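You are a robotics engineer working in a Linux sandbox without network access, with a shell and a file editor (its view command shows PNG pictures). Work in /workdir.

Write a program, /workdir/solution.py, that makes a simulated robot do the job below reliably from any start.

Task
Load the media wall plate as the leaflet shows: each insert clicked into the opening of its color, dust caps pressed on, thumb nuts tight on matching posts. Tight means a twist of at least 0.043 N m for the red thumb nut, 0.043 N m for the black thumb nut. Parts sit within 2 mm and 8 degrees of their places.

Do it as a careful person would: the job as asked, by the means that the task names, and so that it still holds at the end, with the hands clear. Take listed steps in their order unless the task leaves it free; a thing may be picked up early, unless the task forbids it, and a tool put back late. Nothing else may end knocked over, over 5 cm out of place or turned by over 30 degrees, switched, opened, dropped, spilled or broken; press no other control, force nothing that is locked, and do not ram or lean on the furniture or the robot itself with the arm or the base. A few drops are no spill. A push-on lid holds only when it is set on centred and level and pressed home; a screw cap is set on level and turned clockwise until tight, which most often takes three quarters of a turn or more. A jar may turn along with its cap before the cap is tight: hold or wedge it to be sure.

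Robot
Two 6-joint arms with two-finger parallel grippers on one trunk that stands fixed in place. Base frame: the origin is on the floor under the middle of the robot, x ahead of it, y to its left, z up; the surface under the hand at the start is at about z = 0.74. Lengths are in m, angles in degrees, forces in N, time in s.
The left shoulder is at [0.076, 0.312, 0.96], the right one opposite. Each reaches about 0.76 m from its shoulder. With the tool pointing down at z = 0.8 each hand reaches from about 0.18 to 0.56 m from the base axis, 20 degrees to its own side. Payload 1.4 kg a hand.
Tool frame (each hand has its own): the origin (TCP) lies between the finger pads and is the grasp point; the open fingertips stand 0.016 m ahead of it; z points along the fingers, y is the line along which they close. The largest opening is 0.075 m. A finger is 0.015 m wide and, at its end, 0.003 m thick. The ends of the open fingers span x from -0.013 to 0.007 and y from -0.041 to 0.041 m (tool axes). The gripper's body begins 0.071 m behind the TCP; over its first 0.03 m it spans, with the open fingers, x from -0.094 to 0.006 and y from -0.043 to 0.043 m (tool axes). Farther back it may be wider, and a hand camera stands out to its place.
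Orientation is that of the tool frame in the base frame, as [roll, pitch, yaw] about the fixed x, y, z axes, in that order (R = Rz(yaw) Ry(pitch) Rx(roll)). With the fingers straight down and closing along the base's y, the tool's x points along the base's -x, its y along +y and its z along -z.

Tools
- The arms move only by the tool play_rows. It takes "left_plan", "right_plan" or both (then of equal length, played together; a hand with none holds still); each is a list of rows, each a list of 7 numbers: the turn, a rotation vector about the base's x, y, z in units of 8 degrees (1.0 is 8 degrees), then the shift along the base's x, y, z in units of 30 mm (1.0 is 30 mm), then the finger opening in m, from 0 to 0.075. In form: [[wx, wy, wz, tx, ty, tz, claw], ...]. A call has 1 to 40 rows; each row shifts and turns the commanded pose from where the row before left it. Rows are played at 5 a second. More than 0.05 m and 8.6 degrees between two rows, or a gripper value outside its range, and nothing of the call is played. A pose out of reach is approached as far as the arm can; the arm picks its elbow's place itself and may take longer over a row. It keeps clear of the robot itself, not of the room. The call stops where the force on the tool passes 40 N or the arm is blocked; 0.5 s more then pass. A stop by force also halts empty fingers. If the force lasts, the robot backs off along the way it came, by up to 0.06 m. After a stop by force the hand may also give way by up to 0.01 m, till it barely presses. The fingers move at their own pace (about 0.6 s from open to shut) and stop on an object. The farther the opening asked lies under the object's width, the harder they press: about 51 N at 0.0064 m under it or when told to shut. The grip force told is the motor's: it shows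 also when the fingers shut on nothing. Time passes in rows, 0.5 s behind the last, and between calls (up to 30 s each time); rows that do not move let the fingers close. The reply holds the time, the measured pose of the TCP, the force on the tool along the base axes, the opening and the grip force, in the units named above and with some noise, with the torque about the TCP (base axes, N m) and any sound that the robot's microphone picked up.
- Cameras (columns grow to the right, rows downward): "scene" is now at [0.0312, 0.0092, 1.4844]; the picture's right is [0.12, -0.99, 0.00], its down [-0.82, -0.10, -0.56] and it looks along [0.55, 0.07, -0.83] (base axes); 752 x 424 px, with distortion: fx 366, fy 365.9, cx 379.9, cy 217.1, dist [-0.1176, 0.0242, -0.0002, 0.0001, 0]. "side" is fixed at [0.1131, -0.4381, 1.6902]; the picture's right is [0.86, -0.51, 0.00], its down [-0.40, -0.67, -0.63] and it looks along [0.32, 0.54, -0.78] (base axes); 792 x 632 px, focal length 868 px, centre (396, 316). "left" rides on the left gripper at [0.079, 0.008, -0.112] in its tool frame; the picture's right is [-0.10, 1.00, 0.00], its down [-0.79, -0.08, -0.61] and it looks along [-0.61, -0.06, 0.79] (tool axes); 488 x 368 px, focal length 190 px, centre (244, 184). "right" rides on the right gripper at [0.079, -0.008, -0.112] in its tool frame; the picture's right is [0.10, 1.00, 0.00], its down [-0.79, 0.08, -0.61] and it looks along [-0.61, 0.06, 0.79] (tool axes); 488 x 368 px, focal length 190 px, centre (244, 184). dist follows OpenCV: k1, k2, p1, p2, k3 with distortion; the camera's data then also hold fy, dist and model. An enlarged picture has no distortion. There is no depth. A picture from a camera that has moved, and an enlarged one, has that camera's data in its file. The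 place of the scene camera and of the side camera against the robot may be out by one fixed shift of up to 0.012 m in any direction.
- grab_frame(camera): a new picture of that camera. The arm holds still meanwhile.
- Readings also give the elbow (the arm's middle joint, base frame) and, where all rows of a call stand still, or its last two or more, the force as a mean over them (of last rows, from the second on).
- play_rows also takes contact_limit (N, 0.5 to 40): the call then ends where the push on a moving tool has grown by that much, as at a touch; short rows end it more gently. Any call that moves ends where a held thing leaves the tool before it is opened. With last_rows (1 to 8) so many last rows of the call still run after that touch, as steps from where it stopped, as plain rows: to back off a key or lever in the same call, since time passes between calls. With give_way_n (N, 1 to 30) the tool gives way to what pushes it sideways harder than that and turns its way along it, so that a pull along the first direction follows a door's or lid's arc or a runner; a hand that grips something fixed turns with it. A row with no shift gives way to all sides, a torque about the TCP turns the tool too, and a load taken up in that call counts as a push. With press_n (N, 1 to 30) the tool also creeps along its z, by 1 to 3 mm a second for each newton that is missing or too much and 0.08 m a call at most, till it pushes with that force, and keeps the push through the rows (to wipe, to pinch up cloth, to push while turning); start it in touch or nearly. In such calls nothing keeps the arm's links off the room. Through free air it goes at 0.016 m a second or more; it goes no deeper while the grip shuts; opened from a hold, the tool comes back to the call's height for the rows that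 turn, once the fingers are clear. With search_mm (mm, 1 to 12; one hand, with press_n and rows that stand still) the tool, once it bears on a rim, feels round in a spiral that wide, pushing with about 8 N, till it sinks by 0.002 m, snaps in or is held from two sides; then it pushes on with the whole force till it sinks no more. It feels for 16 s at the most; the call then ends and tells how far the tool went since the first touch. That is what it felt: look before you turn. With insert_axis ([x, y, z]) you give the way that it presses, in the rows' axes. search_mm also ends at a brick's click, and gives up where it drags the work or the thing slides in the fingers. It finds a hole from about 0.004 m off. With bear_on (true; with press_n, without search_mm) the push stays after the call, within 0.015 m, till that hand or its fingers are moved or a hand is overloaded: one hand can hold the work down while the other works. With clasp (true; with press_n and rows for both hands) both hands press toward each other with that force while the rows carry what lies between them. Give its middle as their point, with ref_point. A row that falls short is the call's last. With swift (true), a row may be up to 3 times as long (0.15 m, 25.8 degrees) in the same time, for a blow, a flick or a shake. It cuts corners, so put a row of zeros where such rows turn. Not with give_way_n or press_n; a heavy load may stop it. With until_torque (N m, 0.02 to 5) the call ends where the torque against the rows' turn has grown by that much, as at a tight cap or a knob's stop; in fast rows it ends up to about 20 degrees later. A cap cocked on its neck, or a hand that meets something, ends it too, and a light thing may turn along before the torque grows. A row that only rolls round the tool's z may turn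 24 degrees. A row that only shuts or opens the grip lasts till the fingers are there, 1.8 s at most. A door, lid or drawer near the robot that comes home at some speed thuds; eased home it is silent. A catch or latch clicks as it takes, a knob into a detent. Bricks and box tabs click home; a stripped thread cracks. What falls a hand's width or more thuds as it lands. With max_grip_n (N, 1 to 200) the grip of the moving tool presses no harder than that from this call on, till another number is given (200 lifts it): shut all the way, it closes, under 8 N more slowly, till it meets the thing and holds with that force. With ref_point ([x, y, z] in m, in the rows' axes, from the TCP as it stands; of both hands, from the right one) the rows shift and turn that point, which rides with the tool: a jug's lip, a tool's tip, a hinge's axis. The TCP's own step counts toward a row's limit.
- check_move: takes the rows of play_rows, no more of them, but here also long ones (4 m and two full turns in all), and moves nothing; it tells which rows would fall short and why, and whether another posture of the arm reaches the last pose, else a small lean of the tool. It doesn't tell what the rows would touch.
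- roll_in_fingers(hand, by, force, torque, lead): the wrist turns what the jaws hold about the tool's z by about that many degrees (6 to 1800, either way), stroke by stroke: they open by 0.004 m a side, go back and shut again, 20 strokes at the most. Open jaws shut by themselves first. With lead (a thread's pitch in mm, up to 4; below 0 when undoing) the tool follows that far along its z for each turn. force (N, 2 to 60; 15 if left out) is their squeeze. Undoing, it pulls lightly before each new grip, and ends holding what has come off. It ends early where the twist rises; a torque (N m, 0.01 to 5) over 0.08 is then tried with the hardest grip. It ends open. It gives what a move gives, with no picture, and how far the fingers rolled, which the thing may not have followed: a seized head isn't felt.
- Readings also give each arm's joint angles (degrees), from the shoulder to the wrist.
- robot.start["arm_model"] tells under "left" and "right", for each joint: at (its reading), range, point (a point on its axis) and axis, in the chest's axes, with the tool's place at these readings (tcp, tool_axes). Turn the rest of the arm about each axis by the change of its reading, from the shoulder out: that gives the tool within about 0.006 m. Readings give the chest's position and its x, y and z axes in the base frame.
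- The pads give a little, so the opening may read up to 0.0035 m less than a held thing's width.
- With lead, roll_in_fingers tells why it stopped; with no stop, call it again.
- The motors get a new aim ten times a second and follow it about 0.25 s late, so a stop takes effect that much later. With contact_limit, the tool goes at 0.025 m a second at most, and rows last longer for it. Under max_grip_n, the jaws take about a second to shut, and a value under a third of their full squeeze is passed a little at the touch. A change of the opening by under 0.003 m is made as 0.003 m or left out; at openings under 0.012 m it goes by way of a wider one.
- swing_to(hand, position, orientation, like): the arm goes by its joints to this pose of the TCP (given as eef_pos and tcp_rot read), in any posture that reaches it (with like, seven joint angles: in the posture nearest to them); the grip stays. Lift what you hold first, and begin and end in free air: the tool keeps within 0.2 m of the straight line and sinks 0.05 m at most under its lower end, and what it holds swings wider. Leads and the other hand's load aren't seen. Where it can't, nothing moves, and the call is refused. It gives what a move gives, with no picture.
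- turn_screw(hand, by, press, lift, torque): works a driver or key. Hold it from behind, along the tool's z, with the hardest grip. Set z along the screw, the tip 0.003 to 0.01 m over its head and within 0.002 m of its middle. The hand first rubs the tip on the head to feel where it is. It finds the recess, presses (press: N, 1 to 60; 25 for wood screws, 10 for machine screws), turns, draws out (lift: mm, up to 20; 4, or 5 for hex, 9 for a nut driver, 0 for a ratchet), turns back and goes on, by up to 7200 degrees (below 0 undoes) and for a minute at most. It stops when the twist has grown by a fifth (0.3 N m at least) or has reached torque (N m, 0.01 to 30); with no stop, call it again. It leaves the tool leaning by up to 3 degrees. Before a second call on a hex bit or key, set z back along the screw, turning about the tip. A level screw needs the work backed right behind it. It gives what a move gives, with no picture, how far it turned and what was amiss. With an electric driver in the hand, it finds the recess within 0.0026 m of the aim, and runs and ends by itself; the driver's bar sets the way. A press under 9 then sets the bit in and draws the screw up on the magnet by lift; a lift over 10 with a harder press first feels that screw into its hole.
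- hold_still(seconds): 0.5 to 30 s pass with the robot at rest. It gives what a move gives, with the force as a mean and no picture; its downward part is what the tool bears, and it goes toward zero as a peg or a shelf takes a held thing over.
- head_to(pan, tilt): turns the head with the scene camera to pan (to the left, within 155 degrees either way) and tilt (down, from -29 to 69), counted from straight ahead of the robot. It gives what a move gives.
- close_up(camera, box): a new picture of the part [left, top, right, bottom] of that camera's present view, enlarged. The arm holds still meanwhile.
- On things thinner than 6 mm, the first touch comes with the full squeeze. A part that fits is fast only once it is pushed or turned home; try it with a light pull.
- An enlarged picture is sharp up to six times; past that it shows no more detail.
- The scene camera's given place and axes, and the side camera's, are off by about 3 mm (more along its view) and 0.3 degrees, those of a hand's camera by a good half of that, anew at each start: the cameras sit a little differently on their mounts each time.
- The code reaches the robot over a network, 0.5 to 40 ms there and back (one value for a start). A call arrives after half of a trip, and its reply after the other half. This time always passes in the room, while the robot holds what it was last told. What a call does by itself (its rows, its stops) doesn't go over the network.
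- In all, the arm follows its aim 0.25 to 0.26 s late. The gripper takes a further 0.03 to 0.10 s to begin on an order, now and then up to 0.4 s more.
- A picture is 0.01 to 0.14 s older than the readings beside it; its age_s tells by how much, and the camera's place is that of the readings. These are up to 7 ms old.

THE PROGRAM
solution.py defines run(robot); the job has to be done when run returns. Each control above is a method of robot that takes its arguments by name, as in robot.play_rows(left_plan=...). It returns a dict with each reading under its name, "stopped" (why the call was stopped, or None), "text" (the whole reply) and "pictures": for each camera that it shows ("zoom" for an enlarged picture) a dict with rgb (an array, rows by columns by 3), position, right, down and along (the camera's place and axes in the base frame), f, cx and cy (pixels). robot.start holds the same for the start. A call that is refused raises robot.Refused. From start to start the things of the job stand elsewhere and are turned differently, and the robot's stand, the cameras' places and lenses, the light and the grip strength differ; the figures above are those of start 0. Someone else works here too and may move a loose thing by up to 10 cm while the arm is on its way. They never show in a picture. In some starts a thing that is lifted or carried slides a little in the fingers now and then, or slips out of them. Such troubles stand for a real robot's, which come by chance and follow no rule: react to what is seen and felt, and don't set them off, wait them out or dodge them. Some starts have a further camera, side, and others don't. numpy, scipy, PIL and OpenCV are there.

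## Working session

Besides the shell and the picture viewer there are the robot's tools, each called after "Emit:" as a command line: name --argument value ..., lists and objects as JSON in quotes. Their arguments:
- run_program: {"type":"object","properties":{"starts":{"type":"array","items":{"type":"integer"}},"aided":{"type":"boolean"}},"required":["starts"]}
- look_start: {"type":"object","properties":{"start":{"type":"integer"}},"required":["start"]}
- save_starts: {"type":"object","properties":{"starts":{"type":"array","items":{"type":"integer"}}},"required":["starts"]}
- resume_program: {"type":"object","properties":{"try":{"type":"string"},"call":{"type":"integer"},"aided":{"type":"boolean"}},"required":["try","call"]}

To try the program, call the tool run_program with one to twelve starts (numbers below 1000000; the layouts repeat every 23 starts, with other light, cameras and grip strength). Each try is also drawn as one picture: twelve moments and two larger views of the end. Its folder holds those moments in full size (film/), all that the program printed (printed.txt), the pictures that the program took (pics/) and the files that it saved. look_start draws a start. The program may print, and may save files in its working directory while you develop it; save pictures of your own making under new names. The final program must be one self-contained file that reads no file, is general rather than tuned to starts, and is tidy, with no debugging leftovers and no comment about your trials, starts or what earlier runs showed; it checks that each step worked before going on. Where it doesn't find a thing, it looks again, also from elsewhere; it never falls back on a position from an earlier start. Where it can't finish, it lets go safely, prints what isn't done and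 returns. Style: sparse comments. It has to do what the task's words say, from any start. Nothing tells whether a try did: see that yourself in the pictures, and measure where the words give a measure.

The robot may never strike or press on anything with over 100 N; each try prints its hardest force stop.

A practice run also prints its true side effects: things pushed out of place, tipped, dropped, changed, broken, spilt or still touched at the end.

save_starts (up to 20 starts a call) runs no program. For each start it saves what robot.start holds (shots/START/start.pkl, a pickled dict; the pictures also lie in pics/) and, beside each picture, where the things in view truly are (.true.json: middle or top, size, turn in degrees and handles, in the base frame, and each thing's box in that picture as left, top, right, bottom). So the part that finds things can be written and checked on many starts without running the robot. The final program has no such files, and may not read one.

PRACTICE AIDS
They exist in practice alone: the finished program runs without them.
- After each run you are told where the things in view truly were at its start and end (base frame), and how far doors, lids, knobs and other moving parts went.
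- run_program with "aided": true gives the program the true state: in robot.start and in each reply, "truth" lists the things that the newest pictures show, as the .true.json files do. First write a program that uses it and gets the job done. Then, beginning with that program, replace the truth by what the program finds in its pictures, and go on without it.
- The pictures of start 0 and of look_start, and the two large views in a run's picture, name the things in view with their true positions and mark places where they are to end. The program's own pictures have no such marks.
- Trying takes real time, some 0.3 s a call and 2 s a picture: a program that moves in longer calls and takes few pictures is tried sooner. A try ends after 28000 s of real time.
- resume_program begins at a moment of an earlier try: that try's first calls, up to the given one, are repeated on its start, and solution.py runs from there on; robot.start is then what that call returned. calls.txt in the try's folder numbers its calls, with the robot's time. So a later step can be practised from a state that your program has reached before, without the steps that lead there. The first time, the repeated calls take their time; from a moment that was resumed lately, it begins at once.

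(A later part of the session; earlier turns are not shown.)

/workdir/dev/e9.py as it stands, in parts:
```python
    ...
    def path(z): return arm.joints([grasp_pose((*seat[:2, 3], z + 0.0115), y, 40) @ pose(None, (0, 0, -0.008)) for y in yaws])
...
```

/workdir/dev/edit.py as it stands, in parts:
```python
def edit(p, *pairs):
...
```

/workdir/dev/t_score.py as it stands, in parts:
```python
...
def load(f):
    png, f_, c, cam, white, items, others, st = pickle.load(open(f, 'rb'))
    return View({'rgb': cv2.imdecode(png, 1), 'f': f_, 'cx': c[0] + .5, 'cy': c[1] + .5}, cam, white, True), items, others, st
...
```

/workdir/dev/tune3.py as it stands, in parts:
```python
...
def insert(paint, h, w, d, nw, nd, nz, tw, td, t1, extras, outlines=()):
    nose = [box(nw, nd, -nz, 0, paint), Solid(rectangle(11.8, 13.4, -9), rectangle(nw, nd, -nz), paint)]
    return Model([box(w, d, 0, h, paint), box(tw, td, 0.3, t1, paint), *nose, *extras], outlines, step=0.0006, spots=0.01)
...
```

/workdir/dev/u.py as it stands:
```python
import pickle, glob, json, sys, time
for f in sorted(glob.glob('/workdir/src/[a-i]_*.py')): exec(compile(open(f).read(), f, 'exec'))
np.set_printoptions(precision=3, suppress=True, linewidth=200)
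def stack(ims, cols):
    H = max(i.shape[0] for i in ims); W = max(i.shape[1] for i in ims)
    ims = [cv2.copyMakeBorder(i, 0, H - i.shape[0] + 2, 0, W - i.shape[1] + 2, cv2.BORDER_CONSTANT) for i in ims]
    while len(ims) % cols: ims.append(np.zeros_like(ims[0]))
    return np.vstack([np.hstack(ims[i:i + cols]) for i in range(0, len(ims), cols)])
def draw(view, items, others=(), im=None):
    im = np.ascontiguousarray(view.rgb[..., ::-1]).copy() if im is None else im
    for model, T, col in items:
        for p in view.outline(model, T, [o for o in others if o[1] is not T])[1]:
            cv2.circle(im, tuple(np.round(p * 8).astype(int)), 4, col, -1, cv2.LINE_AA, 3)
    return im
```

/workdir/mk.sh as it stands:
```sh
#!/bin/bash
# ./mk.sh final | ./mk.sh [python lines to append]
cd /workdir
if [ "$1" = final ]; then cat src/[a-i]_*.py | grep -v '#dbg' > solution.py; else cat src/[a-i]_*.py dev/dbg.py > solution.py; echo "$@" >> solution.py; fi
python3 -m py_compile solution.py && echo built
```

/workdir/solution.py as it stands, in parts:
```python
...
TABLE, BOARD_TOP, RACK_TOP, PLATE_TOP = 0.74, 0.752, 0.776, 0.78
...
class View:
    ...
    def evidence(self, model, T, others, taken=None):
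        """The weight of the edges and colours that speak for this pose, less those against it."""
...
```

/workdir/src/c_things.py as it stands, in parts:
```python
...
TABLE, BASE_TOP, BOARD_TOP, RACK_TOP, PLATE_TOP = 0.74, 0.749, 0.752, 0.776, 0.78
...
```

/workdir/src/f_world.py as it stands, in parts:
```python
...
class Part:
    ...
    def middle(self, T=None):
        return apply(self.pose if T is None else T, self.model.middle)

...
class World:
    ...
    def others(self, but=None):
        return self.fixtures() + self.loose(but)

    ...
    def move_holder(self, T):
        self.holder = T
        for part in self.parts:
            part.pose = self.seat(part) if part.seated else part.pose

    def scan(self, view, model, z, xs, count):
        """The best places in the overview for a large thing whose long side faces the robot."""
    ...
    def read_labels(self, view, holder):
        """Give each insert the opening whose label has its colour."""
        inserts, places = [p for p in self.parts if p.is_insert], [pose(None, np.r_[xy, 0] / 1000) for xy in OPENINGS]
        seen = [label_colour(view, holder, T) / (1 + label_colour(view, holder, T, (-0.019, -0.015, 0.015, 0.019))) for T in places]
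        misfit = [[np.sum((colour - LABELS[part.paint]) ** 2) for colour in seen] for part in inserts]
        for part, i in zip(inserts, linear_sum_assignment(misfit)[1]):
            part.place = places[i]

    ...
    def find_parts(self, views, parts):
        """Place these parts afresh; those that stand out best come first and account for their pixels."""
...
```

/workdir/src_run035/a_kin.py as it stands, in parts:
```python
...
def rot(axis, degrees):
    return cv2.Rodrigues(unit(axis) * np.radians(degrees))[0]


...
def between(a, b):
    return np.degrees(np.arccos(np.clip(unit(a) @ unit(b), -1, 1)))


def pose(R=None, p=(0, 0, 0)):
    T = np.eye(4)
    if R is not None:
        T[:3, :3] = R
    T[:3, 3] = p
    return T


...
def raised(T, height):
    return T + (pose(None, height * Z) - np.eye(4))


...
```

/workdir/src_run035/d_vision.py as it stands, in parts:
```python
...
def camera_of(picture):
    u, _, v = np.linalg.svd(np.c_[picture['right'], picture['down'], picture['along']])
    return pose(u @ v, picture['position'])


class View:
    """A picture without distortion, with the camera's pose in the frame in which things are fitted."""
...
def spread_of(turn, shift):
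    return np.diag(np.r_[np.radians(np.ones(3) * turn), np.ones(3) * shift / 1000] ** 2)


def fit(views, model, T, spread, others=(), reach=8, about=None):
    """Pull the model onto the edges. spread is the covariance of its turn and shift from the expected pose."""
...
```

```bash
cd /workdir && grep -h -i -E '> .*(stopped|force)' runs/03[234]_start*/out.txt | sed -E 's/^(#[0-9]+)+//; s/row [0-9]+/row N/' | cut -c1-150 | sort | uniq -c | sort -rn | head -20; grep -h TROUBLE runs/03[234]_start*/out.txt | sed -E 's/^(#[0-9]+)+//; s/row [0-9]+/row N/' | cut -c1-120 | sort | uniq -c | sort -rn | head -30
```

```text
      5       > stopped in row N (right hand): the held thing left the tool; the commanded pose is now the measured one
      5       > stopped in row N (left hand): the held thing left the tool; the commanded pose is now the measured one
      2       > stopped in row N (left hand): the arm was blocked (hand on something outside); the commanded pose is now the measured one
      1       > stopped in row N (left hand): the force on the tool passed its limit at 48 N (the readings are from after the stop); the commanded pose is now
      1       > heard: snap stopped in row N (left hand): the force on the tool passed its limit at 40 N (the readings are from after the stop); the commanded
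      1       > heard: snap stopped in row N (left hand): the arm was blocked; the commanded pose is now the measured one
     14    TROUBLE it is not where it should be 
      3    TROUBLE stopped in row N (left hand): the held thing left the tool; the commanded pose is now the measured one 
      3    TROUBLE it did not go in 
      2    TROUBLE stopped in row N (left hand): the held thing left the tool; the commanded pose is now the measured one
      2    TROUBLE it is not where it should be
      1    TROUBLE the fingers missed it 
      1    TROUBLE the arm fell short 
      1    TROUBLE stopped in row N (right hand): the held thing left the tool; the commanded pose is now the measured one 
      1    TROUBLE stopped in row N (right hand): the held thing left the tool; the commanded pose is now the measured one
      1    TROUBLE it is not on its post 
      1    TROUBLE it did not go in
```

```bash
cd /workdir && ./mk.sh final && python3 dev/unused.py; diff final_run035.py solution.py; grep -n -E 'open\(|pickle|imwrite|say\(|show\(|truth|dbg' solution.py; grep -n '#' solution.py | grep -v -- '-----' ; sed -n 1,30p solution.py; awk 'length > 150' solution.py | wc -l
```

```text
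built
unused local edges_seen eye
longest line 153 over 150: 1
297c297
< TABLE, BOARD_TOP, RACK_TOP, PLATE_TOP = 0.74, 0.752, 0.776, 0.78
---
> TABLE, BASE_TOP, BOARD_TOP, RACK_TOP, PLATE_TOP = 0.74, 0.749, 0.752, 0.776, 0.78
926c926
< LEVELS = (TABLE, TABLE + 0.009, BOARD_TOP, RACK_TOP, PLATE_TOP)
---
> LEVELS = (TABLE, BASE_TOP, BOARD_TOP, RACK_TOP, PLATE_TOP)
955c955
<         self.odds, self.presses, self.trouble = 0.0, 0, None
---
>         self.odds, self.presses, self.trouble, self.lost = 0.0, 0, None, False
1073c1073
<         for level in (TABLE, BOARD_TOP):
---
>         for level in (BASE_TOP,) if self.is_top(np.array([[*part.middle(T)[:2], BASE_TOP]]))[0] else (TABLE, BOARD_TOP):
1092c1092
<         if part.paint in ('black', 'grey'):
---
>         if part.paint in ('black', 'grey') and not part.lost:  # The holder's dark base is searched last, as it passes for these.
1165c1165
<                 results.append((fine.evidence(model, T, others, mask) - 8 * leaning - 15 * (level not in (None, TABLE, BOARD_TOP)), T))
---
>                 results.append((fine.evidence(model, T, others, mask) - 8 * leaning - 15 * (level not in (None, TABLE, BOARD_TOP) and not part.lost), T))
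1565c1565
<             part.not_at = []
---
>             part.not_at, part.lost = [], True
299:# The colour of each opening's label, relative to that of the plate.
368:# Sections of a finger: z, least x, most x and thickness in the tool frame (mm).
404:# Hue and its spread (degrees), then the ranges of saturation and brightness of faces that look sideways and up.
704:# Degrees by which each joint trails its aim, either way.
708:STRETCHED = 55  # Under this elbow angle the arm follows quick steps badly.
715:MISHAPS = (Trouble, ValueError, cv2.error)  # The last two come of a fit that has nothing to hold on to.
808:        shifts = np.diff([T[:3, 3].round(4) for T in poses], axis=0)  # The robot rounds each shift, and that must not add up.
949:        # Its heights over the seat where it meets the rim, and under which it has surely entered.
1092:        if part.paint in ('black', 'grey') and not part.lost:  # The holder's dark base is searched last, as it passes for these.
1600:        if ray[2] > -0.22:  # Seen edge-on, the plate does not show its distance.
1807:        for i in (0, steps // 2, steps):  # The arm's error changes along the sweep.
"""Loads the media wall plate: the six inserts, then the dust caps, then the thumb nuts.

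Models of the things are fitted to the cameras' pictures. Each part is looked at from close by, taken (and set down for a
new grip if it lies badly), brought over its place by the hand's camera, and pressed till it clicks or turned till tight.
"""
import collections
import contextlib
import functools
import itertools

import cv2
import numpy as np
from scipy.optimize import least_squares, linear_sum_assignment
from scipy.spatial.transform import Rotation

HANDS = ('left', 'right')
X, Y, Z = np.eye(3)


def unit(v):
    v = np.asarray(v, float)
    return v / max(np.linalg.norm(v), 1e-12)


def rot(axis, degrees):
    return cv2.Rodrigues(unit(axis) * np.radians(degrees))[0]


def rotvec(R):
    return Rotation.from_matrix(R).as_rotvec()
1
```

```bash
cd /workdir && python3 - <<'EOF'
import sys; sys.path.insert(0, 'dev')
from edit import edit
edit('src/f_world.py', ("""                results.append((fine.evidence(model, T, others, mask) - 8 * leaning - 15 * (level not in (None, TABLE, BOARD_TOP) and not part.lost), T))
""", """                unusual = level not in (None, TABLE, BOARD_TOP) and not part.lost
                results.append((fine.evidence(model, T, others, mask) - 8 * leaning - 15 * unusual, T))
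"""))
EOF
./mk.sh final && python3 dev/unused.py; grep -n -A3 'def edges_seen' solution.py; python3 dev/t_lost.py | grep scene; cp solution.py final_run037.py; rm -rf src_run037; cp -r src src_run037
```

```text
built
unused local edges_seen eye
longest line 149 over 150: 0
225:    def edges_seen(self, eye):
226-        ray = eye - self.at
227-        ray /= np.linalg.norm(ray, axis=1)[:, None]
228-        a, b = (self.na * ray).sum(1), (self.nb * ray).sum(1)
--
249:    def edges_seen(self, eye):
250-        seen, first = [], 0
251-        for model, T in self.members:
252-            i = first + model.edges_seen(apply(inv(T), eye))
--
291:    def edges_seen(self, eye):
292-        return np.arange(len(self.at))
293-
294-
scene lost False 0 False
scene lost True 89 (array([0.4, 0.2, 0.1]), 179)
```

```bash
cd /workdir && cmp solution.py final_run037.py && echo "solution.py = final_run037.py" && grep -c dbg solution.py; ls runs | tail -3
```

```text
solution.py = final_run037.py
0
035_start98
035_start99
036_start92
```

Emit:
run_program --starts '[101,102,103,104,105,106,107,108,109,110,111,112]' --aided false

```text
start 101: the program ran to its end; ended at 2013 s after 1331 calls; force stops 0; side effects: none; picture: runs/037_start101/film.png
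truly, at the start (base frame, m): wall plate holder middle [0.548, 0.135, 0.76], turned -82.0 degrees; grey video coupler middle [0.572, 0.4, 0.783], turned -90.0 degrees; orange data jack middle [0.572, 0.35, 0.782], turned -90.0 degrees; blue data jack middle [0.572, 0.3, 0.782], turned -90.0 degrees; black speaker post middle [0.489, -0.091, 0.76], turned 148.0 degrees; white coax coupler middle [0.625, -0.117, 0.75], turned -17.0 degrees; red speaker post middle [0.621, -0.218, 0.75], turned -49.0 degrees; dust cap middle [0.484, 0.408, 0.758], turned -144.0 degrees; dust cap middle [0.461, 0.297, 0.749], turned -107.0 degrees; red thumb nut middle [0.503, -0.041, 0.76], turned 80.0 degrees; black thumb nut middle [0.51, -0.14, 0.76], turned -90.0 degrees; jack parts board middle [0.54, 0.35, 0.758], turned -90.0 degrees
truly, at the end (base frame, m): wall plate holder middle [0.547, 0.135, 0.76], turned -82.0 degrees; grey video coupler middle [0.527, 0.132, 0.788], turned -81.0 degrees; orange data jack middle [0.52, 0.177, 0.786], turned -82.0 degrees; blue data jack middle [0.562, 0.183, 0.786], turned -82.0 degrees; black speaker post middle [0.533, 0.086, 0.783], turned -81.0 degrees; white coax coupler middle [0.568, 0.138, 0.783], turned -80.0 degrees; red speaker post middle [0.575, 0.092, 0.783], turned -82.0 degrees; dust cap middle [0.52, 0.177, 0.8], turned 99.0 degrees; dust cap middle [0.562, 0.183, 0.8], turned 98.0 degrees; red thumb nut middle [0.575, 0.092, 0.802], turned 94.0 degrees; black thumb nut middle [0.533, 0.086, 0.802], turned -91.0 degrees; jack parts board middle [0.539, 0.35, 0.758], turned -90.0 degrees
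The wall plate is loaded.

start 102: the program ran to its end; ended at 2295 s after 1590 calls; force stops 0; side effects: none; picture: runs/037_start102/film.png
truly, at the start (base frame, m): wall plate holder middle [0.552, 0.028, 0.76], turned -94.0 degrees; grey video coupler middle [0.548, 0.302, 0.783], turned -84.0 degrees; orange data jack middle [0.554, 0.253, 0.782], turned -84.0 degrees; blue data jack middle [0.56, 0.203, 0.782], turned -84.0 degrees; black speaker post middle [0.592, -0.107, 0.75], turned 72.0 degrees; white coax coupler middle [0.505, -0.189, 0.76], turned -171.0 degrees; red speaker post middle [0.504, -0.135, 0.76], turned 118.0 degrees; dust cap middle [0.475, 0.148, 0.749], turned -64.0 degrees; dust cap middle [0.496, 0.299, 0.758], turned 111.0 degrees; red thumb nut middle [0.471, -0.193, 0.748], turned -99.0 degrees; black thumb nut middle [0.51, -0.24, 0.76], turned -90.0 degrees; jack parts board middle [0.522, 0.249, 0.758], turned -84.0 degrees; post parts board middle [0.54, -0.21, 0.758], turned -90.0 degrees
truly, at the end (base frame, m): wall plate holder middle [0.552, 0.028, 0.76], turned -94.0 degrees; grey video coupler middle [0.531, 0.03, 0.788], turned -94.0 degrees; orange data jack middle [0.534, 0.076, 0.787], turned -94.0 degrees; blue data jack middle [0.576, 0.073, 0.787], turned -93.0 degrees; black speaker post middle [0.528, -0.016, 0.783], turned -93.0 degrees; white coax coupler middle [0.573, 0.027, 0.783], turned 86.0 degrees; red speaker post middle [0.57, -0.019, 0.783], turned -94.0 degrees; dust cap middle [0.534, 0.076, 0.8], turned 87.0 degrees; dust cap middle [0.576, 0.073, 0.8], turned 85.0 degrees; red thumb nut middle [0.57, -0.019, 0.802], turned -90.0 degrees; black thumb nut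 middle [0.528, -0.016, 0.802], turned -67.0 degrees; jack parts board middle [0.521, 0.249, 0.758], turned -84.0 degrees
The wall plate is loaded.

start 103: the program ran to its end; ended at 2037 s after 1331 calls; force stops 0; side effects: none; picture: runs/037_start103/film.png
truly, at the start (base frame, m): wall plate holder middle [0.563, -0.065, 0.76], turned -93.0 degrees; grey video coupler middle [0.567, 0.195, 0.783], turned -92.0 degrees; orange data jack middle [0.565, 0.145, 0.782], turned -92.0 degrees; blue data jack middle [0.563, 0.095, 0.782], turned -92.0 degrees; black speaker post middle [0.503, -0.31, 0.76], turned 145.0 degrees; white coax coupler middle [0.526, -0.233, 0.76], turned 83.0 degrees; red speaker post middle [0.539, -0.311, 0.76], turned 75.0 degrees; dust cap middle [0.501, 0.125, 0.758], turned 157.0 degrees; dust cap middle [0.485, 0.221, 0.758], turned -83.0 degrees; red thumb nut middle [0.588, -0.222, 0.748], turned -119.0 degrees; black thumb nut middle [0.452, -0.275, 0.747], turned 32.0 degrees; post parts board middle [0.54, -0.31, 0.758], turned -90.0 degrees; jack parts board middle [0.533, 0.146, 0.758], turned -92.0 degrees
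truly, at the end (base frame, m): wall plate holder middle [0.563, -0.065, 0.76], turned -93.0 degrees; grey video coupler middle [0.542, -0.064, 0.788], turned -94.0 degrees; orange data jack middle [0.545, -0.018, 0.786], turned -93.0 degrees; blue data jack middle [0.587, -0.021, 0.786], turned -93.0 degrees; black speaker post middle [0.54, -0.11, 0.783], turned -94.0 degrees; white coax coupler middle [0.584, -0.067, 0.783], turned -95.0 degrees; red speaker post middle [0.581, -0.112, 0.783], turned 87.0 degrees; dust cap middle [0.545, -0.018, 0.8], turned 87.0 degrees; dust cap middle [0.587, -0.021, 0.8], turned -94.0 degrees; red thumb nut middle [0.581, -0.112, 0.802], turned 93.0 degrees; black thumb nut middle [0.54, -0.11, 0.802], turned 65.0 degrees
The wall plate is loaded.

start 104: the program ran to its end; ended at 2412 s after 1651 calls; force stops 0; side effects: none; picture: runs/037_start104/film.png
truly, at the start (base frame, m): wall plate holder middle [0.561, 0.028, 0.76], turned -88.0 degrees; grey video coupler middle [0.534, 0.329, 0.783], turned -68.0 degrees; orange data jack middle [0.552, 0.283, 0.782], turned -68.0 degrees; blue data jack middle [0.571, 0.236, 0.782], turned -68.0 degrees; black speaker post middle [0.527, -0.142, 0.76], turned -28.0 degrees; white coax coupler middle [0.611, -0.221, 0.748], turned -93.0 degrees; red speaker post middle [0.453, -0.139, 0.75], turned -174.0 degrees; dust cap middle [0.478, 0.329, 0.758], turned 175.0 degrees; dust cap middle [0.52, 0.202, 0.758], turned -175.0 degrees; red thumb nut middle [0.461, -0.218, 0.747], turned -104.0 degrees; black thumb nut middle [0.608, -0.293, 0.748], turned -112.0 degrees; jack parts board middle [0.523, 0.271, 0.758], turned -68.0 degrees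; post parts board middle [0.54, -0.21, 0.758], turned -90.0 degrees
truly, at the end (base frame, m): wall plate holder middle [0.561, 0.028, 0.76], turned -88.0 degrees; grey video coupler middle [0.54, 0.028, 0.788], turned -88.0 degrees; orange data jack middle [0.539, 0.074, 0.786], turned -87.0 degrees; blue data jack middle [0.581, 0.075, 0.786], turned -88.0 degrees; black speaker post middle [0.541, -0.018, 0.783], turned -89.0 degrees; white coax coupler middle [0.582, 0.029, 0.783], turned 94.0 degrees; red speaker post middle [0.583, -0.017, 0.783], turned -88.0 degrees; dust cap middle [0.539, 0.074, 0.8], turned 92.0 degrees; dust cap middle [0.581, 0.075, 0.8], turned -87.0 degrees; red thumb nut middle [0.583, -0.017, 0.802], turned -52.0 degrees; black thumb nut middle [0.541, -0.018, 0.802], turned -66.0 degrees; jack parts board middle [0.523, 0.27, 0.758], turned -68.0 degrees
The wall plate is loaded.

start 105: the program ran to its end; ended at 2538 s after 1858 calls; force stops 0; side effects: none; picture: runs/037_start105/film.png
truly, at the start (base frame, m): wall plate holder middle [0.552, 0.033, 0.76], turned -100.0 degrees; grey video coupler middle [0.568, 0.344, 0.783], turned -73.0 degrees; orange data jack middle [0.583, 0.296, 0.782], turned -73.0 degrees; blue data jack middle [0.598, 0.248, 0.782], turned -73.0 degrees; black speaker post middle [0.532, -0.184, 0.76], turned 54.0 degrees; white coax coupler middle [0.572, -0.21, 0.779], turned -90.0 degrees; red speaker post middle [0.572, -0.26, 0.778], turned -90.0 degrees; dust cap middle [0.467, 0.261, 0.746], turned -56.0 degrees; dust cap middle [0.522, 0.311, 0.758], turned 8.0 degrees; red thumb nut middle [0.537, -0.141, 0.76], turned 6.0 degrees; black thumb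 nut middle [0.502, -0.099, 0.748], turned -106.0 degrees; jack parts board middle [0.553, 0.287, 0.758], turned -73.0 degrees
truly, at the end (base frame, m): wall plate holder middle [0.552, 0.033, 0.76], turned -100.0 degrees; grey video coupler middle [0.531, 0.036, 0.788], turned -101.0 degrees; orange data jack middle [0.54, 0.082, 0.786], turned -100.0 degrees; blue data jack middle [0.581, 0.074, 0.786], turned -101.0 degrees; black speaker post middle [0.523, -0.009, 0.783], turned -100.0 degrees; white coax coupler middle [0.573, 0.029, 0.783], turned -98.0 degrees; red speaker post middle [0.565, -0.016, 0.783], turned -101.0 degrees; dust cap middle [0.581, 0.074, 0.8], turned 79.0 degrees; dust cap middle [0.54, 0.082, 0.8], turned 80.0 degrees; red thumb nut middle [0.565, -0.016, 0.802], turned 24.0 degrees; black thumb nut middle [0.523, -0.009, 0.802], turned -167.0 degrees
The wall plate is loaded.

start 106: the program ran to its end; ended at 2270 s after 1591 calls; force stops 0; side effects: none; picture: runs/037_start106/film.png
truly, at the start (base frame, m): wall plate holder middle [0.544, -0.08, 0.76], turned -86.0 degrees; grey video coupler middle [0.564, 0.232, 0.783], turned -81.0 degrees; orange data jack middle [0.572, 0.183, 0.782], turned -81.0 degrees; blue data jack middle [0.58, 0.134, 0.782], turned -81.0 degrees; black speaker post middle [0.533, -0.25, 0.76], turned 57.0 degrees; white coax coupler middle [0.619, -0.327, 0.75], turned -31.0 degrees; red speaker post middle [0.572, -0.36, 0.778], turned -90.0 degrees; dust cap middle [0.471, 0.17, 0.753], turned 63.0 degrees; dust cap middle [0.47, 0.076, 0.746], turned 56.0 degrees; red thumb nut middle [0.52, -0.289, 0.76], turned 76.0 degrees; black thumb nut middle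 [0.51, -0.34, 0.76], turned -90.0 degrees; jack parts board middle [0.541, 0.178, 0.758], turned -81.0 degrees; post parts board middle [0.54, -0.31, 0.758], turned -90.0 degrees
truly, at the end (base frame, m): wall plate holder middle [0.544, -0.08, 0.76], turned -87.0 degrees; grey video coupler middle [0.523, -0.082, 0.788], turned 91.0 degrees; orange data jack middle [0.52, -0.036, 0.787], turned -86.0 degrees; blue data jack middle [0.562, -0.033, 0.786], turned -87.0 degrees; black speaker post middle [0.526, -0.128, 0.783], turned 93.0 degrees; white coax coupler middle [0.565, -0.079, 0.783], turned -86.0 degrees; red speaker post middle [0.568, -0.125, 0.783], turned -87.0 degrees; dust cap middle [0.52, -0.036, 0.8], turned 92.0 degrees; dust cap middle [0.562, -0.033, 0.8], turned 94.0 degrees; red thumb nut middle [0.568, -0.125, 0.802], turned 94.0 degrees; black thumb nut middle [0.526, -0.128, 0.802], turned -154.0 degrees; post parts board middle [0.537, -0.31, 0.758], turned -89.0 degrees
The wall plate is loaded.

start 107: the program ran to its end; ended at 2147 s after 1464 calls; force stops 0; side effects: none; picture: runs/037_start107/film.png
truly, at the start (base frame, m): wall plate holder middle [0.54, 0.02, 0.76], turned -90.0 degrees; grey video coupler middle [0.572, 0.3, 0.783], turned -90.0 degrees; orange data jack middle [0.572, 0.25, 0.782], turned -90.0 degrees; blue data jack middle [0.572, 0.2, 0.782], turned -90.0 degrees; black speaker post middle [0.545, -0.1, 0.75], turned 113.0 degrees; white coax coupler middle [0.649, -0.206, 0.748], turned 42.0 degrees; red speaker post middle [0.572, -0.26, 0.778], turned -90.0 degrees; dust cap middle [0.469, 0.338, 0.749], turned 180.0 degrees; dust cap middle [0.46, 0.258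, 0.749], turned -129.0 degrees; red thumb nut middle [0.472, -0.22, 0.748], turned -47.0 degrees; black thumb nut middle [0.51, -0.24, 0.76], turned -90.0 degrees; jack parts board middle [0.54, 0.25, 0.758], turned -90.0 degrees
truly, at the end (base frame, m): wall plate holder middle [0.54, 0.02, 0.76], turned -90.0 degrees; grey video coupler middle [0.519, 0.02, 0.788], turned -89.0 degrees; orange data jack middle [0.519, 0.066, 0.786], turned -90.0 degrees; blue data jack middle [0.561, 0.066, 0.787], turned -90.0 degrees; black speaker post middle [0.519, -0.026, 0.783], turned -91.0 degrees; white coax coupler middle [0.561, 0.02, 0.783], turned -89.0 degrees; red speaker post middle [0.561, -0.026, 0.783], turned -90.0 degrees; dust cap middle [0.561, 0.066, 0.8], turned 91.0 degrees; dust cap middle [0.519, 0.066, 0.8], turned -90.0 degrees; red thumb nut middle [0.561, -0.026, 0.802], turned -25.0 degrees; black thumb nut middle [0.519, -0.026, 0.802], turned -71.0 degrees
The wall plate is loaded.

start 108: the program ran to its end; ended at 2684 s after 1870 calls; force stops 0; side effects: none; picture: runs/037_start108/film.png
truly, at the start (base frame, m): wall plate holder middle [0.591, -0.002, 0.76], turned -87.0 degrees; grey video coupler middle [0.569, 0.307, 0.783], turned -88.0 degrees; orange data jack middle [0.571, 0.257, 0.782], turned -88.0 degrees; blue data jack middle [0.573, 0.207, 0.782], turned -88.0 degrees; black speaker post middle [0.513, -0.141, 0.76], turned 154.0 degrees; white coax coupler middle [0.572, -0.21, 0.779], turned -90.0 degrees; red speaker post middle [0.532, -0.219, 0.76], turned 71.0 degrees; dust cap middle [0.483, 0.364, 0.746], turned 88.0 degrees; dust cap middle [0.641, 0.285, 0.746], turned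 -110.0 degrees; red thumb nut middle [0.611, -0.16, 0.747], turned 44.0 degrees; black thumb nut middle [0.487, -0.217, 0.76], turned -109.0 degrees; post parts board middle [0.54, -0.21, 0.758], turned -90.0 degrees; jack parts board middle [0.539, 0.256, 0.758], turned -88.0 degrees
truly, at the end (base frame, m): wall plate holder middle [0.591, -0.003, 0.76], turned -87.0 degrees; grey video coupler middle [0.57, -0.004, 0.788], turned -88.0 degrees; orange data jack middle [0.567, 0.042, 0.787], turned -87.0 degrees; blue data jack middle [0.609, 0.044, 0.786], turned -86.0 degrees; black speaker post middle [0.572, -0.05, 0.783], turned 91.0 degrees; white coax coupler middle [0.612, -0.002, 0.783], turned -86.0 degrees; red speaker post middle [0.614, -0.048, 0.783], turned 92.0 degrees; dust cap middle [0.567, 0.042, 0.8], turned -86.0 degrees; dust cap middle [0.609, 0.044, 0.8], turned 94.0 degrees; red thumb nut middle [0.614, -0.048, 0.802], turned -170.0 degrees; black thumb nut middle [0.572, -0.05, 0.802], turned -169.0 degrees
The wall plate is loaded.

start 109: the program ran to its end; ended at 2113 s after 1426 calls; force stops 0; side effects: none; picture: runs/037_start109/film.png
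truly, at the start (base frame, m): wall plate holder middle [0.541, -0.036, 0.76], turned -86.0 degrees; grey video coupler middle [0.572, 0.249, 0.783], turned -92.0 degrees; orange data jack middle [0.57, 0.199, 0.782], turned -92.0 degrees; blue data jack middle [0.568, 0.149, 0.782], turned -92.0 degrees; black speaker post middle [0.499, -0.192, 0.76], turned -12.0 degrees; white coax coupler middle [0.625, -0.263, 0.748], turned -88.0 degrees; red speaker post middle [0.572, -0.31, 0.778], turned -90.0 degrees; dust cap middle [0.486, 0.297, 0.749], turned -136.0 degrees; dust cap middle [0.512, 0.234, 0.758], turned -149.0 degrees; red thumb nut middle [0.461, -0.272, 0.747], turned -90.0 degrees; black thumb nut middle [0.51, -0.29, 0.76], turned -90.0 degrees; jack parts board middle [0.538, 0.201, 0.758], turned -92.0 degrees; post parts board middle [0.54, -0.26, 0.758], turned -90.0 degrees
truly, at the end (base frame, m): wall plate holder middle [0.541, -0.036, 0.76], turned -86.0 degrees; grey video coupler middle [0.52, -0.038, 0.788], turned -86.0 degrees; orange data jack middle [0.517, 0.008, 0.786], turned -86.0 degrees; blue data jack middle [0.559, 0.011, 0.786], turned -85.0 degrees; black speaker post middle [0.523, -0.084, 0.783], turned 94.0 degrees; white coax coupler middle [0.562, -0.035, 0.783], turned -86.0 degrees; red speaker post middle [0.565, -0.081, 0.783], turned -87.0 degrees; dust cap middle [0.559, 0.011, 0.8], turned 95.0 degrees; dust cap middle [0.517, 0.008, 0.8], turned -85.0 degrees; red thumb nut middle [0.565, -0.081, 0.802], turned 116.0 degrees; black thumb nut middle [0.523, -0.084, 0.802], turned -63.0 degrees
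The wall plate is loaded.

start 110: the program ran to its end; ended at 2237 s after 1537 calls; force stops 0; side effects: none; picture: runs/037_start110/film.png
truly, at the start (base frame, m): wall plate holder middle [0.578, 0.013, 0.76], turned -93.0 degrees; grey video coupler middle [0.572, 0.3, 0.783], turned -90.0 degrees; orange data jack middle [0.572, 0.25, 0.782], turned -90.0 degrees; blue data jack middle [0.572, 0.2, 0.782], turned -90.0 degrees; black speaker post middle [0.534, -0.14, 0.76], turned -2.0 degrees; white coax coupler middle [0.572, -0.21, 0.779], turned -90.0 degrees; red speaker post middle [0.494, -0.132, 0.76], turned 107.0 degrees; dust cap middle [0.528, 0.337, 0.754], turned 145.0 degrees; dust cap middle [0.458, 0.208, 0.749], turned 62.0 degrees; red thumb nut middle [0.509, -0.21, 0.76], turned -124.0 degrees; black thumb nut middle [0.61, -0.198, 0.748], turned -146.0 degrees; jack parts board middle [0.54, 0.25, 0.758], turned -90.0 degrees
truly, at the end (base frame, m): wall plate holder middle [0.578, 0.013, 0.76], turned -93.0 degrees; grey video coupler middle [0.557, 0.014, 0.788], turned -93.0 degrees; orange data jack middle [0.559, 0.06, 0.787], turned -93.0 degrees; blue data jack middle [0.601, 0.057, 0.787], turned -93.0 degrees; black speaker post middle [0.554, -0.032, 0.783], turned -93.0 degrees; white coax coupler middle [0.599, 0.012, 0.783], turned -93.0 degrees; red speaker post middle [0.596, -0.034, 0.783], turned -95.0 degrees; dust cap middle [0.559, 0.06, 0.8], turned 88.0 degrees; dust cap middle [0.601, 0.058, 0.8], turned 88.0 degrees; red thumb nut middle [0.596, -0.034, 0.802], turned -113.0 degrees; black thumb nut middle [0.554, -0.032, 0.802], turned -135.0 degrees
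The wall plate is loaded.

start 111: the program ran to its end; ended at 4294 s after 1871 calls; force stops 0; side effects: none; picture: runs/037_start111/film.png
truly, at the start (base frame, m): wall plate holder middle [0.552, 0.077, 0.76], turned -97.0 degrees; grey video coupler middle [0.583, 0.347, 0.783], turned -92.0 degrees; orange data jack middle [0.582, 0.297, 0.782], turned -92.0 degrees; blue data jack middle [0.58, 0.247, 0.782], turned -92.0 degrees; black speaker post middle [0.465, -0.174, 0.752], turned -178.0 degrees; white coax coupler middle [0.572, -0.16, 0.779], turned -90.0 degrees; red speaker post middle [0.572, -0.21, 0.778], turned -90.0 degrees; dust cap middle [0.472, 0.33, 0.746], turned 0.0 degrees; dust cap middle [0.501, 0.256, 0.758], turned 145.0 degrees; red thumb nut middle [0.528, -0.106, 0.76], turned 103.0 degrees; black thumb nut middle [0.51, -0.19, 0.76], turned -90.0 degrees; jack parts board middle [0.55, 0.298, 0.758], turned -92.0 degrees
truly, at the end (base frame, m): wall plate holder middle [0.552, 0.077, 0.76], turned -97.0 degrees; grey video coupler middle [0.531, 0.079, 0.788], turned -96.0 degrees; orange data jack middle [0.537, 0.125, 0.787], turned -96.0 degrees; blue data jack middle [0.578, 0.12, 0.786], turned -97.0 degrees; black speaker post middle [0.465, -0.174, 0.752], turned -178.0 degrees; white coax coupler middle [0.571, -0.161, 0.779], turned -91.0 degrees; red speaker post middle [0.567, 0.029, 0.783], turned -98.0 degrees; dust cap middle [0.472, 0.33, 0.746], turned 0.0 degrees; dust cap middle [0.578, 0.12, 0.8], turned 83.0 degrees; red thumb nut middle [0.567, 0.029, 0.802], turned 118.0 degrees; black thumb nut middle [0.509, -0.19, 0.76], turned -91.0 degrees
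truly, parts that move: router motor slides from 0 (shut) to 20 (open) mm: -0 at the start, -0 to -0 on the way, -0 at the end
Not done: white coax coupler (it is not where it was seen).
Not done: black speaker post (it was not found).
Not done: dust cap (it is not where it was seen).
Not done: black thumb nut (what it goes on is missing).

start 112: the program ran to its end; ended at 2144 s after 1398 calls; force stops 0; side effects: none; picture: runs/037_start112/film.png
truly, at the start (base frame, m): wall plate holder middle [0.545, 0.01, 0.76], turned -92.0 degrees; grey video coupler middle [0.578, 0.289, 0.783], turned -100.0 degrees; orange data jack middle [0.569, 0.24, 0.782], turned -100.0 degrees; blue data jack middle [0.56, 0.191, 0.782], turned -100.0 degrees; black speaker post middle [0.534, -0.174, 0.76], turned -118.0 degrees; white coax coupler middle [0.636, -0.174, 0.748], turned 121.0 degrees; red speaker post middle [0.66, -0.24, 0.748], turned 65.0 degrees; dust cap middle [0.501, 0.307, 0.758], turned 39.0 degrees; dust cap middle [0.547, 0.309, 0.758], turned -168.0 degrees; red thumb nut middle [0.45, -0.18, 0.747], turned -90.0 degrees; black thumb nut middle [0.463, -0.135, 0.747], turned -86.0 degrees; jack parts board middle [0.538, 0.246, 0.758], turned -100.0 degrees; post parts board middle [0.54, -0.21, 0.758], turned -90.0 degrees
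truly, at the end (base frame, m): wall plate holder middle [0.545, 0.009, 0.76], turned -92.0 degrees; grey video coupler middle [0.524, 0.01, 0.788], turned -92.0 degrees; orange data jack middle [0.525, 0.056, 0.786], turned -92.0 degrees; blue data jack middle [0.567, 0.055, 0.786], turned -91.0 degrees; black speaker post middle [0.522, -0.036, 0.783], turned -93.0 degrees; white coax coupler middle [0.566, 0.009, 0.783], turned 89.0 degrees; red speaker post middle [0.564, -0.037, 0.783], turned 88.0 degrees; dust cap middle [0.525, 0.056, 0.8], turned 88.0 degrees; dust cap middle [0.567, 0.055, 0.8], turned -92.0 degrees; red thumb nut middle [0.564, -0.037, 0.802], turned 155.0 degrees; black thumb nut middle [0.522, -0.036, 0.802], turned -9.0 degrees
The wall plate is loaded.
```

```bash
cd /workdir; ls runs/037_start111/pics | wc -l; ls runs/037_start111/pics | head -60 | tr '\n' ' '; cat dev/raws.py
```

```text
1164
000_left.json 000_left.png 000_right.json 000_right.png 000_scene.json 000_scene.png 000_side.json 000_side.png 002_left.json 002_left.png 004_right.json 004_right.png 011_scene.json 011_scene.png 012_zoom.json 012_zoom.png 013_zoom.json 013_zoom.png 014_zoom.json 014_zoom.png 015_zoom.json 015_zoom.png 016_zoom.json 016_zoom.png 017_zoom.json 017_zoom.png 018_zoom.json 018_zoom.png 019_zoom.json 019_zoom.png 024_zoom.json 024_zoom.png 026_zoom.json 026_zoom.png 030_zoom.json 030_zoom.png 034_zoom.json 034_zoom.png 038_zoom.json 038_zoom.png 042_zoom.json 042_zoom.png 050_zoom.json 050_zoom.png 052_zoom.json 052_zoom.png 056_zoom.json 056_zoom.png 060_zoom.json 060_zoom.png 063_zoom.json 063_zoom.png 068_zoom.json 068_zoom.png 077_zoom.json 077_zoom.png 079_zoom.json 079_zoom.png 083_zoom.json 083_zoom.png import sys, glob, cv2, numpy as np, os
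# raws.py run cols scale first last [step]  -> /tmp/m.png (the program's own pictures by file number)
run, cols, scale, a, b = sys.argv[1], int(sys.argv[2]), float(sys.argv[3]), int(sys.argv[4]), int(sys.argv[5])
fs = sorted((int(os.path.basename(f).split('_')[0]), f) for f in glob.glob(f'/workdir/runs/{run}/pics/*.png'))
ims = []
for n, f in [x for x in fs if a <= x[0] <= b][::int(sys.argv[6]) if len(sys.argv) > 6 else 1]:
    im = cv2.resize(cv2.imread(f), (488, 368)); cv2.putText(im, str(n), (4, 30), 0, 1.1, (0, 255, 255), 2); ims.append(im)
print(len(ims))
while len(ims) % cols: ims.append(np.zeros_like(ims[0]))
cv2.imwrite('/tmp/m.png', cv2.resize(np.vstack([np.hstack(ims[i:i + cols]) for i in range(0, len(ims), cols)]), None, fx=scale, fy=scale, interpolation=cv2.INTER_AREA))
```

View /workdir/runs/037_start111/film.png

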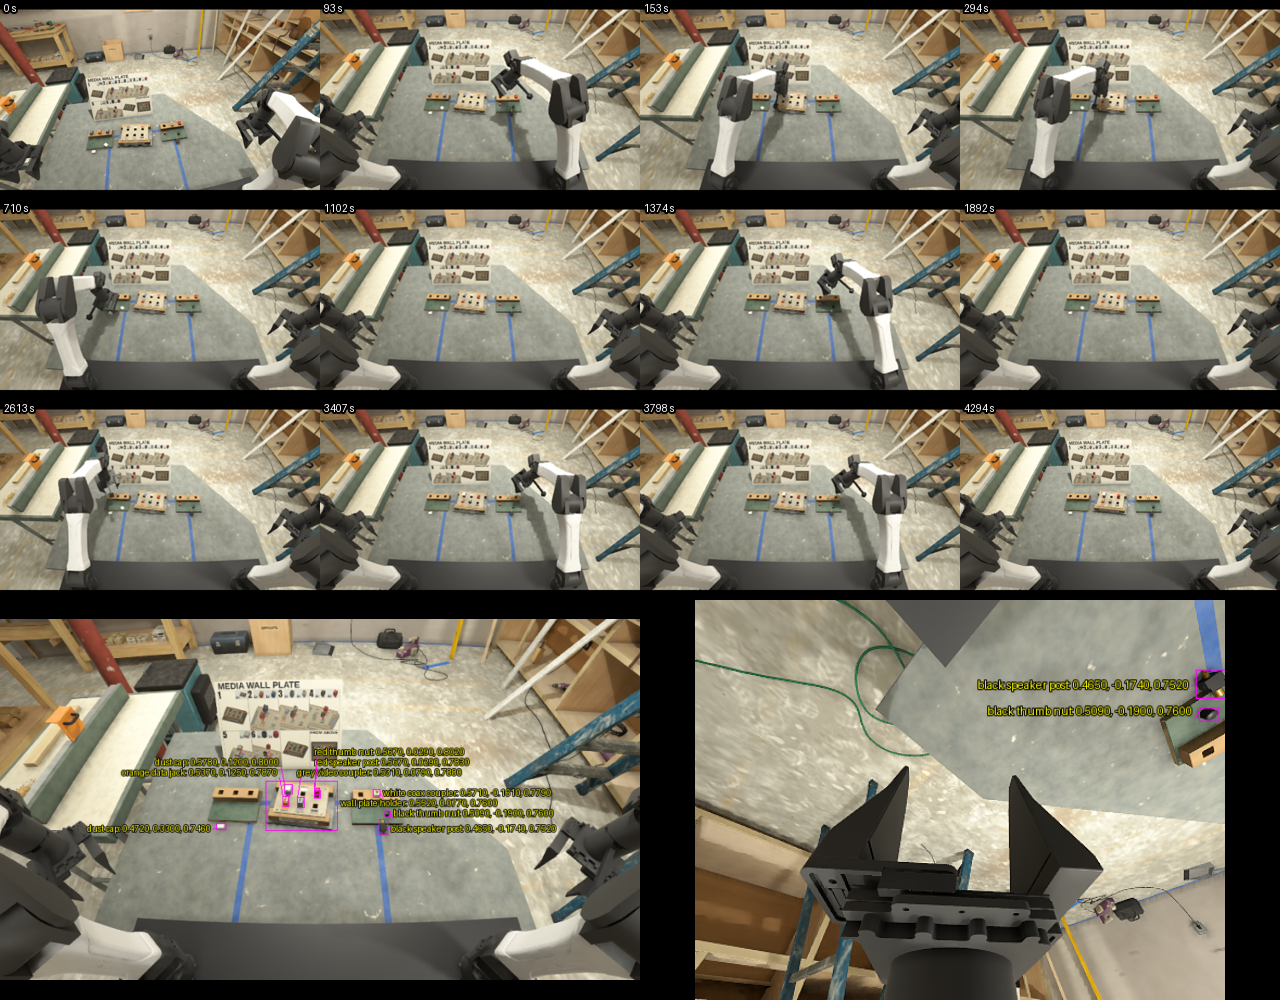

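```bash
cd /workdir && python3 dev/raws.py 037_start111 4 0.7 12 83
```

```text
23
```

View /tmp/m.png

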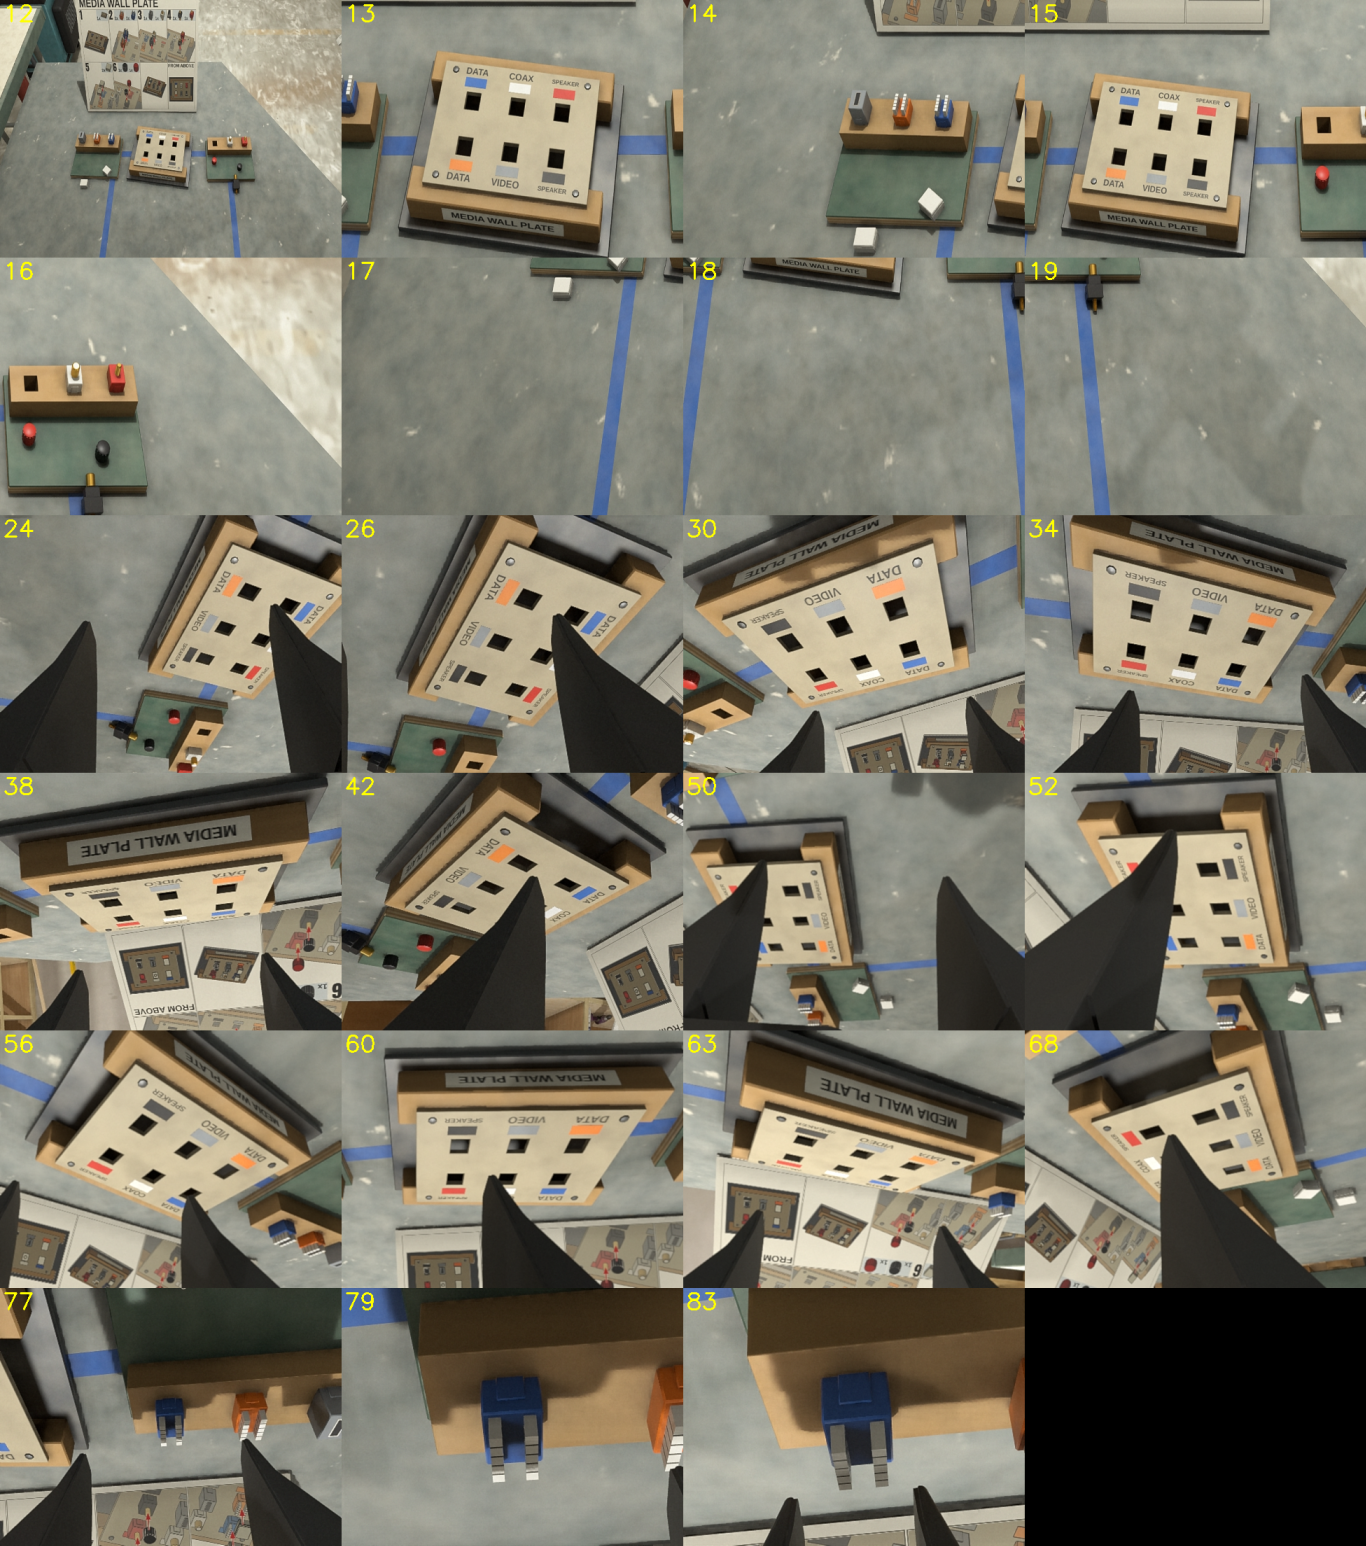

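```bash
cd /workdir && cat > dev/t_111.py <<'EOF'
import sys; sys.path.insert(0, 'dev')
from u import *
def pic(run, n):
    D = f'runs/{run}/pics/{n:03d}_zoom'
    p = json.load(open(D + '.json')); p['rgb'] = cv2.imread(D + '.png')[..., ::-1].copy(); return p
def survey(run, n0=None):
    if n0 is None: n0 = min(int(f.split('/')[-1].split('_')[0]) for f in glob.glob(f'runs/{run}/pics/*_zoom.png'))
    w = World(); cam = camera_of(pic(run, n0)); over = View(pic(run, n0), cam)
    T = w.scan(over, w.holder_model, PLATE_TOP, (0.45, 0.6), 1)[0]; close = View(pic(run, n0 + 1), cam)
    for reach in (10, 4): T = fit([close], w.holder_model, T, spread_of((0.3, 0.3, 3), 15), (), reach)
    w.read_labels(close, T)
    over.camera = cam = raised(cam, PLATE_TOP - T[2, 3]); white = w.white(close, T)
    w.move_holder(pose(rot(Z, np.degrees(np.arctan2(T[1, 0], T[0, 0]))), (*T[:2, 3], PLATE_TOP)))
    tiles = [View(pic(run, n), cam, white) for n in range(n0 + 2, n0 + 8)]
    w.boards = [fit(tiles, w.board_model, T, spread_of((0.1, 0.1, 2), np.array([4, 4, 0.5])), (), 6) for T in w.scan(over, w.board_model, BOARD_TOP, (0.45, 0.6), 2)]
    w.leaflet = next(iter(w.scan(over, w.leaflet_model, TABLE, (0.72,), 1)), None)
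    return w, over, tiles, white
if __name__ == '__main__':
    w, over, tiles, white = survey(sys.argv[1])
    print('holder', w.holder[:3, 3], 'boards', [b[:3, 3] for b in w.boards], 'leaflet', w.leaflet is not None and w.leaflet[:3, 3], 'white', white)
    w.find_parts(tiles, w.parts)
    for p in w.parts: print(p.name, p.place[:2, 3], p.pose is not None and (p.middle(), round(between(p.pose[:3, 2], Z))))
    items = [(m, T, (0, 255, 0)) for m, T in w.others()]
    cv2.imwrite('/tmp/m.png', stack([draw(v, items, w.others()) for v in [over] + tiles[:3]], 2))
EOF
python3 dev/t_111.py 037_start111
```

```text
holder [0.546 0.067 0.78 ] boards [array([ 0.535, -0.17 ,  0.752]), array([0.545, 0.288, 0.752])] leaflet [0.705 0.145 0.74 ] white [240.476 232.716 220.139]
blue data jack [-0.046  0.021] (array([0.575, 0.238, 0.781]), 1)
orange data jack [-0.046 -0.021] (array([0.576, 0.288, 0.781]), 1)
white coax coupler [0.    0.021] (array([0.463, 0.316, 0.748]), 90)
grey video coupler [ 0.    -0.021] (array([0.578, 0.338, 0.782]), 1)
red speaker post [0.046 0.021] (array([ 0.567, -0.221,  0.778]), 0)
black speaker post [ 0.046 -0.021] (array([ 0.46 , -0.184,  0.752]), 109)
dust cap [0. 0.] (array([0.494, 0.246, 0.758]), 0)
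dust cap [0. 0.] (array([ 0.504, -0.028,  0.749]), 90)
red thumb nut [0. 0.] (array([ 0.522, -0.116,  0.76 ]), 0)
black thumb nut [0. 0.] (array([ 0.504, -0.2  ,  0.76 ]), 0)
```

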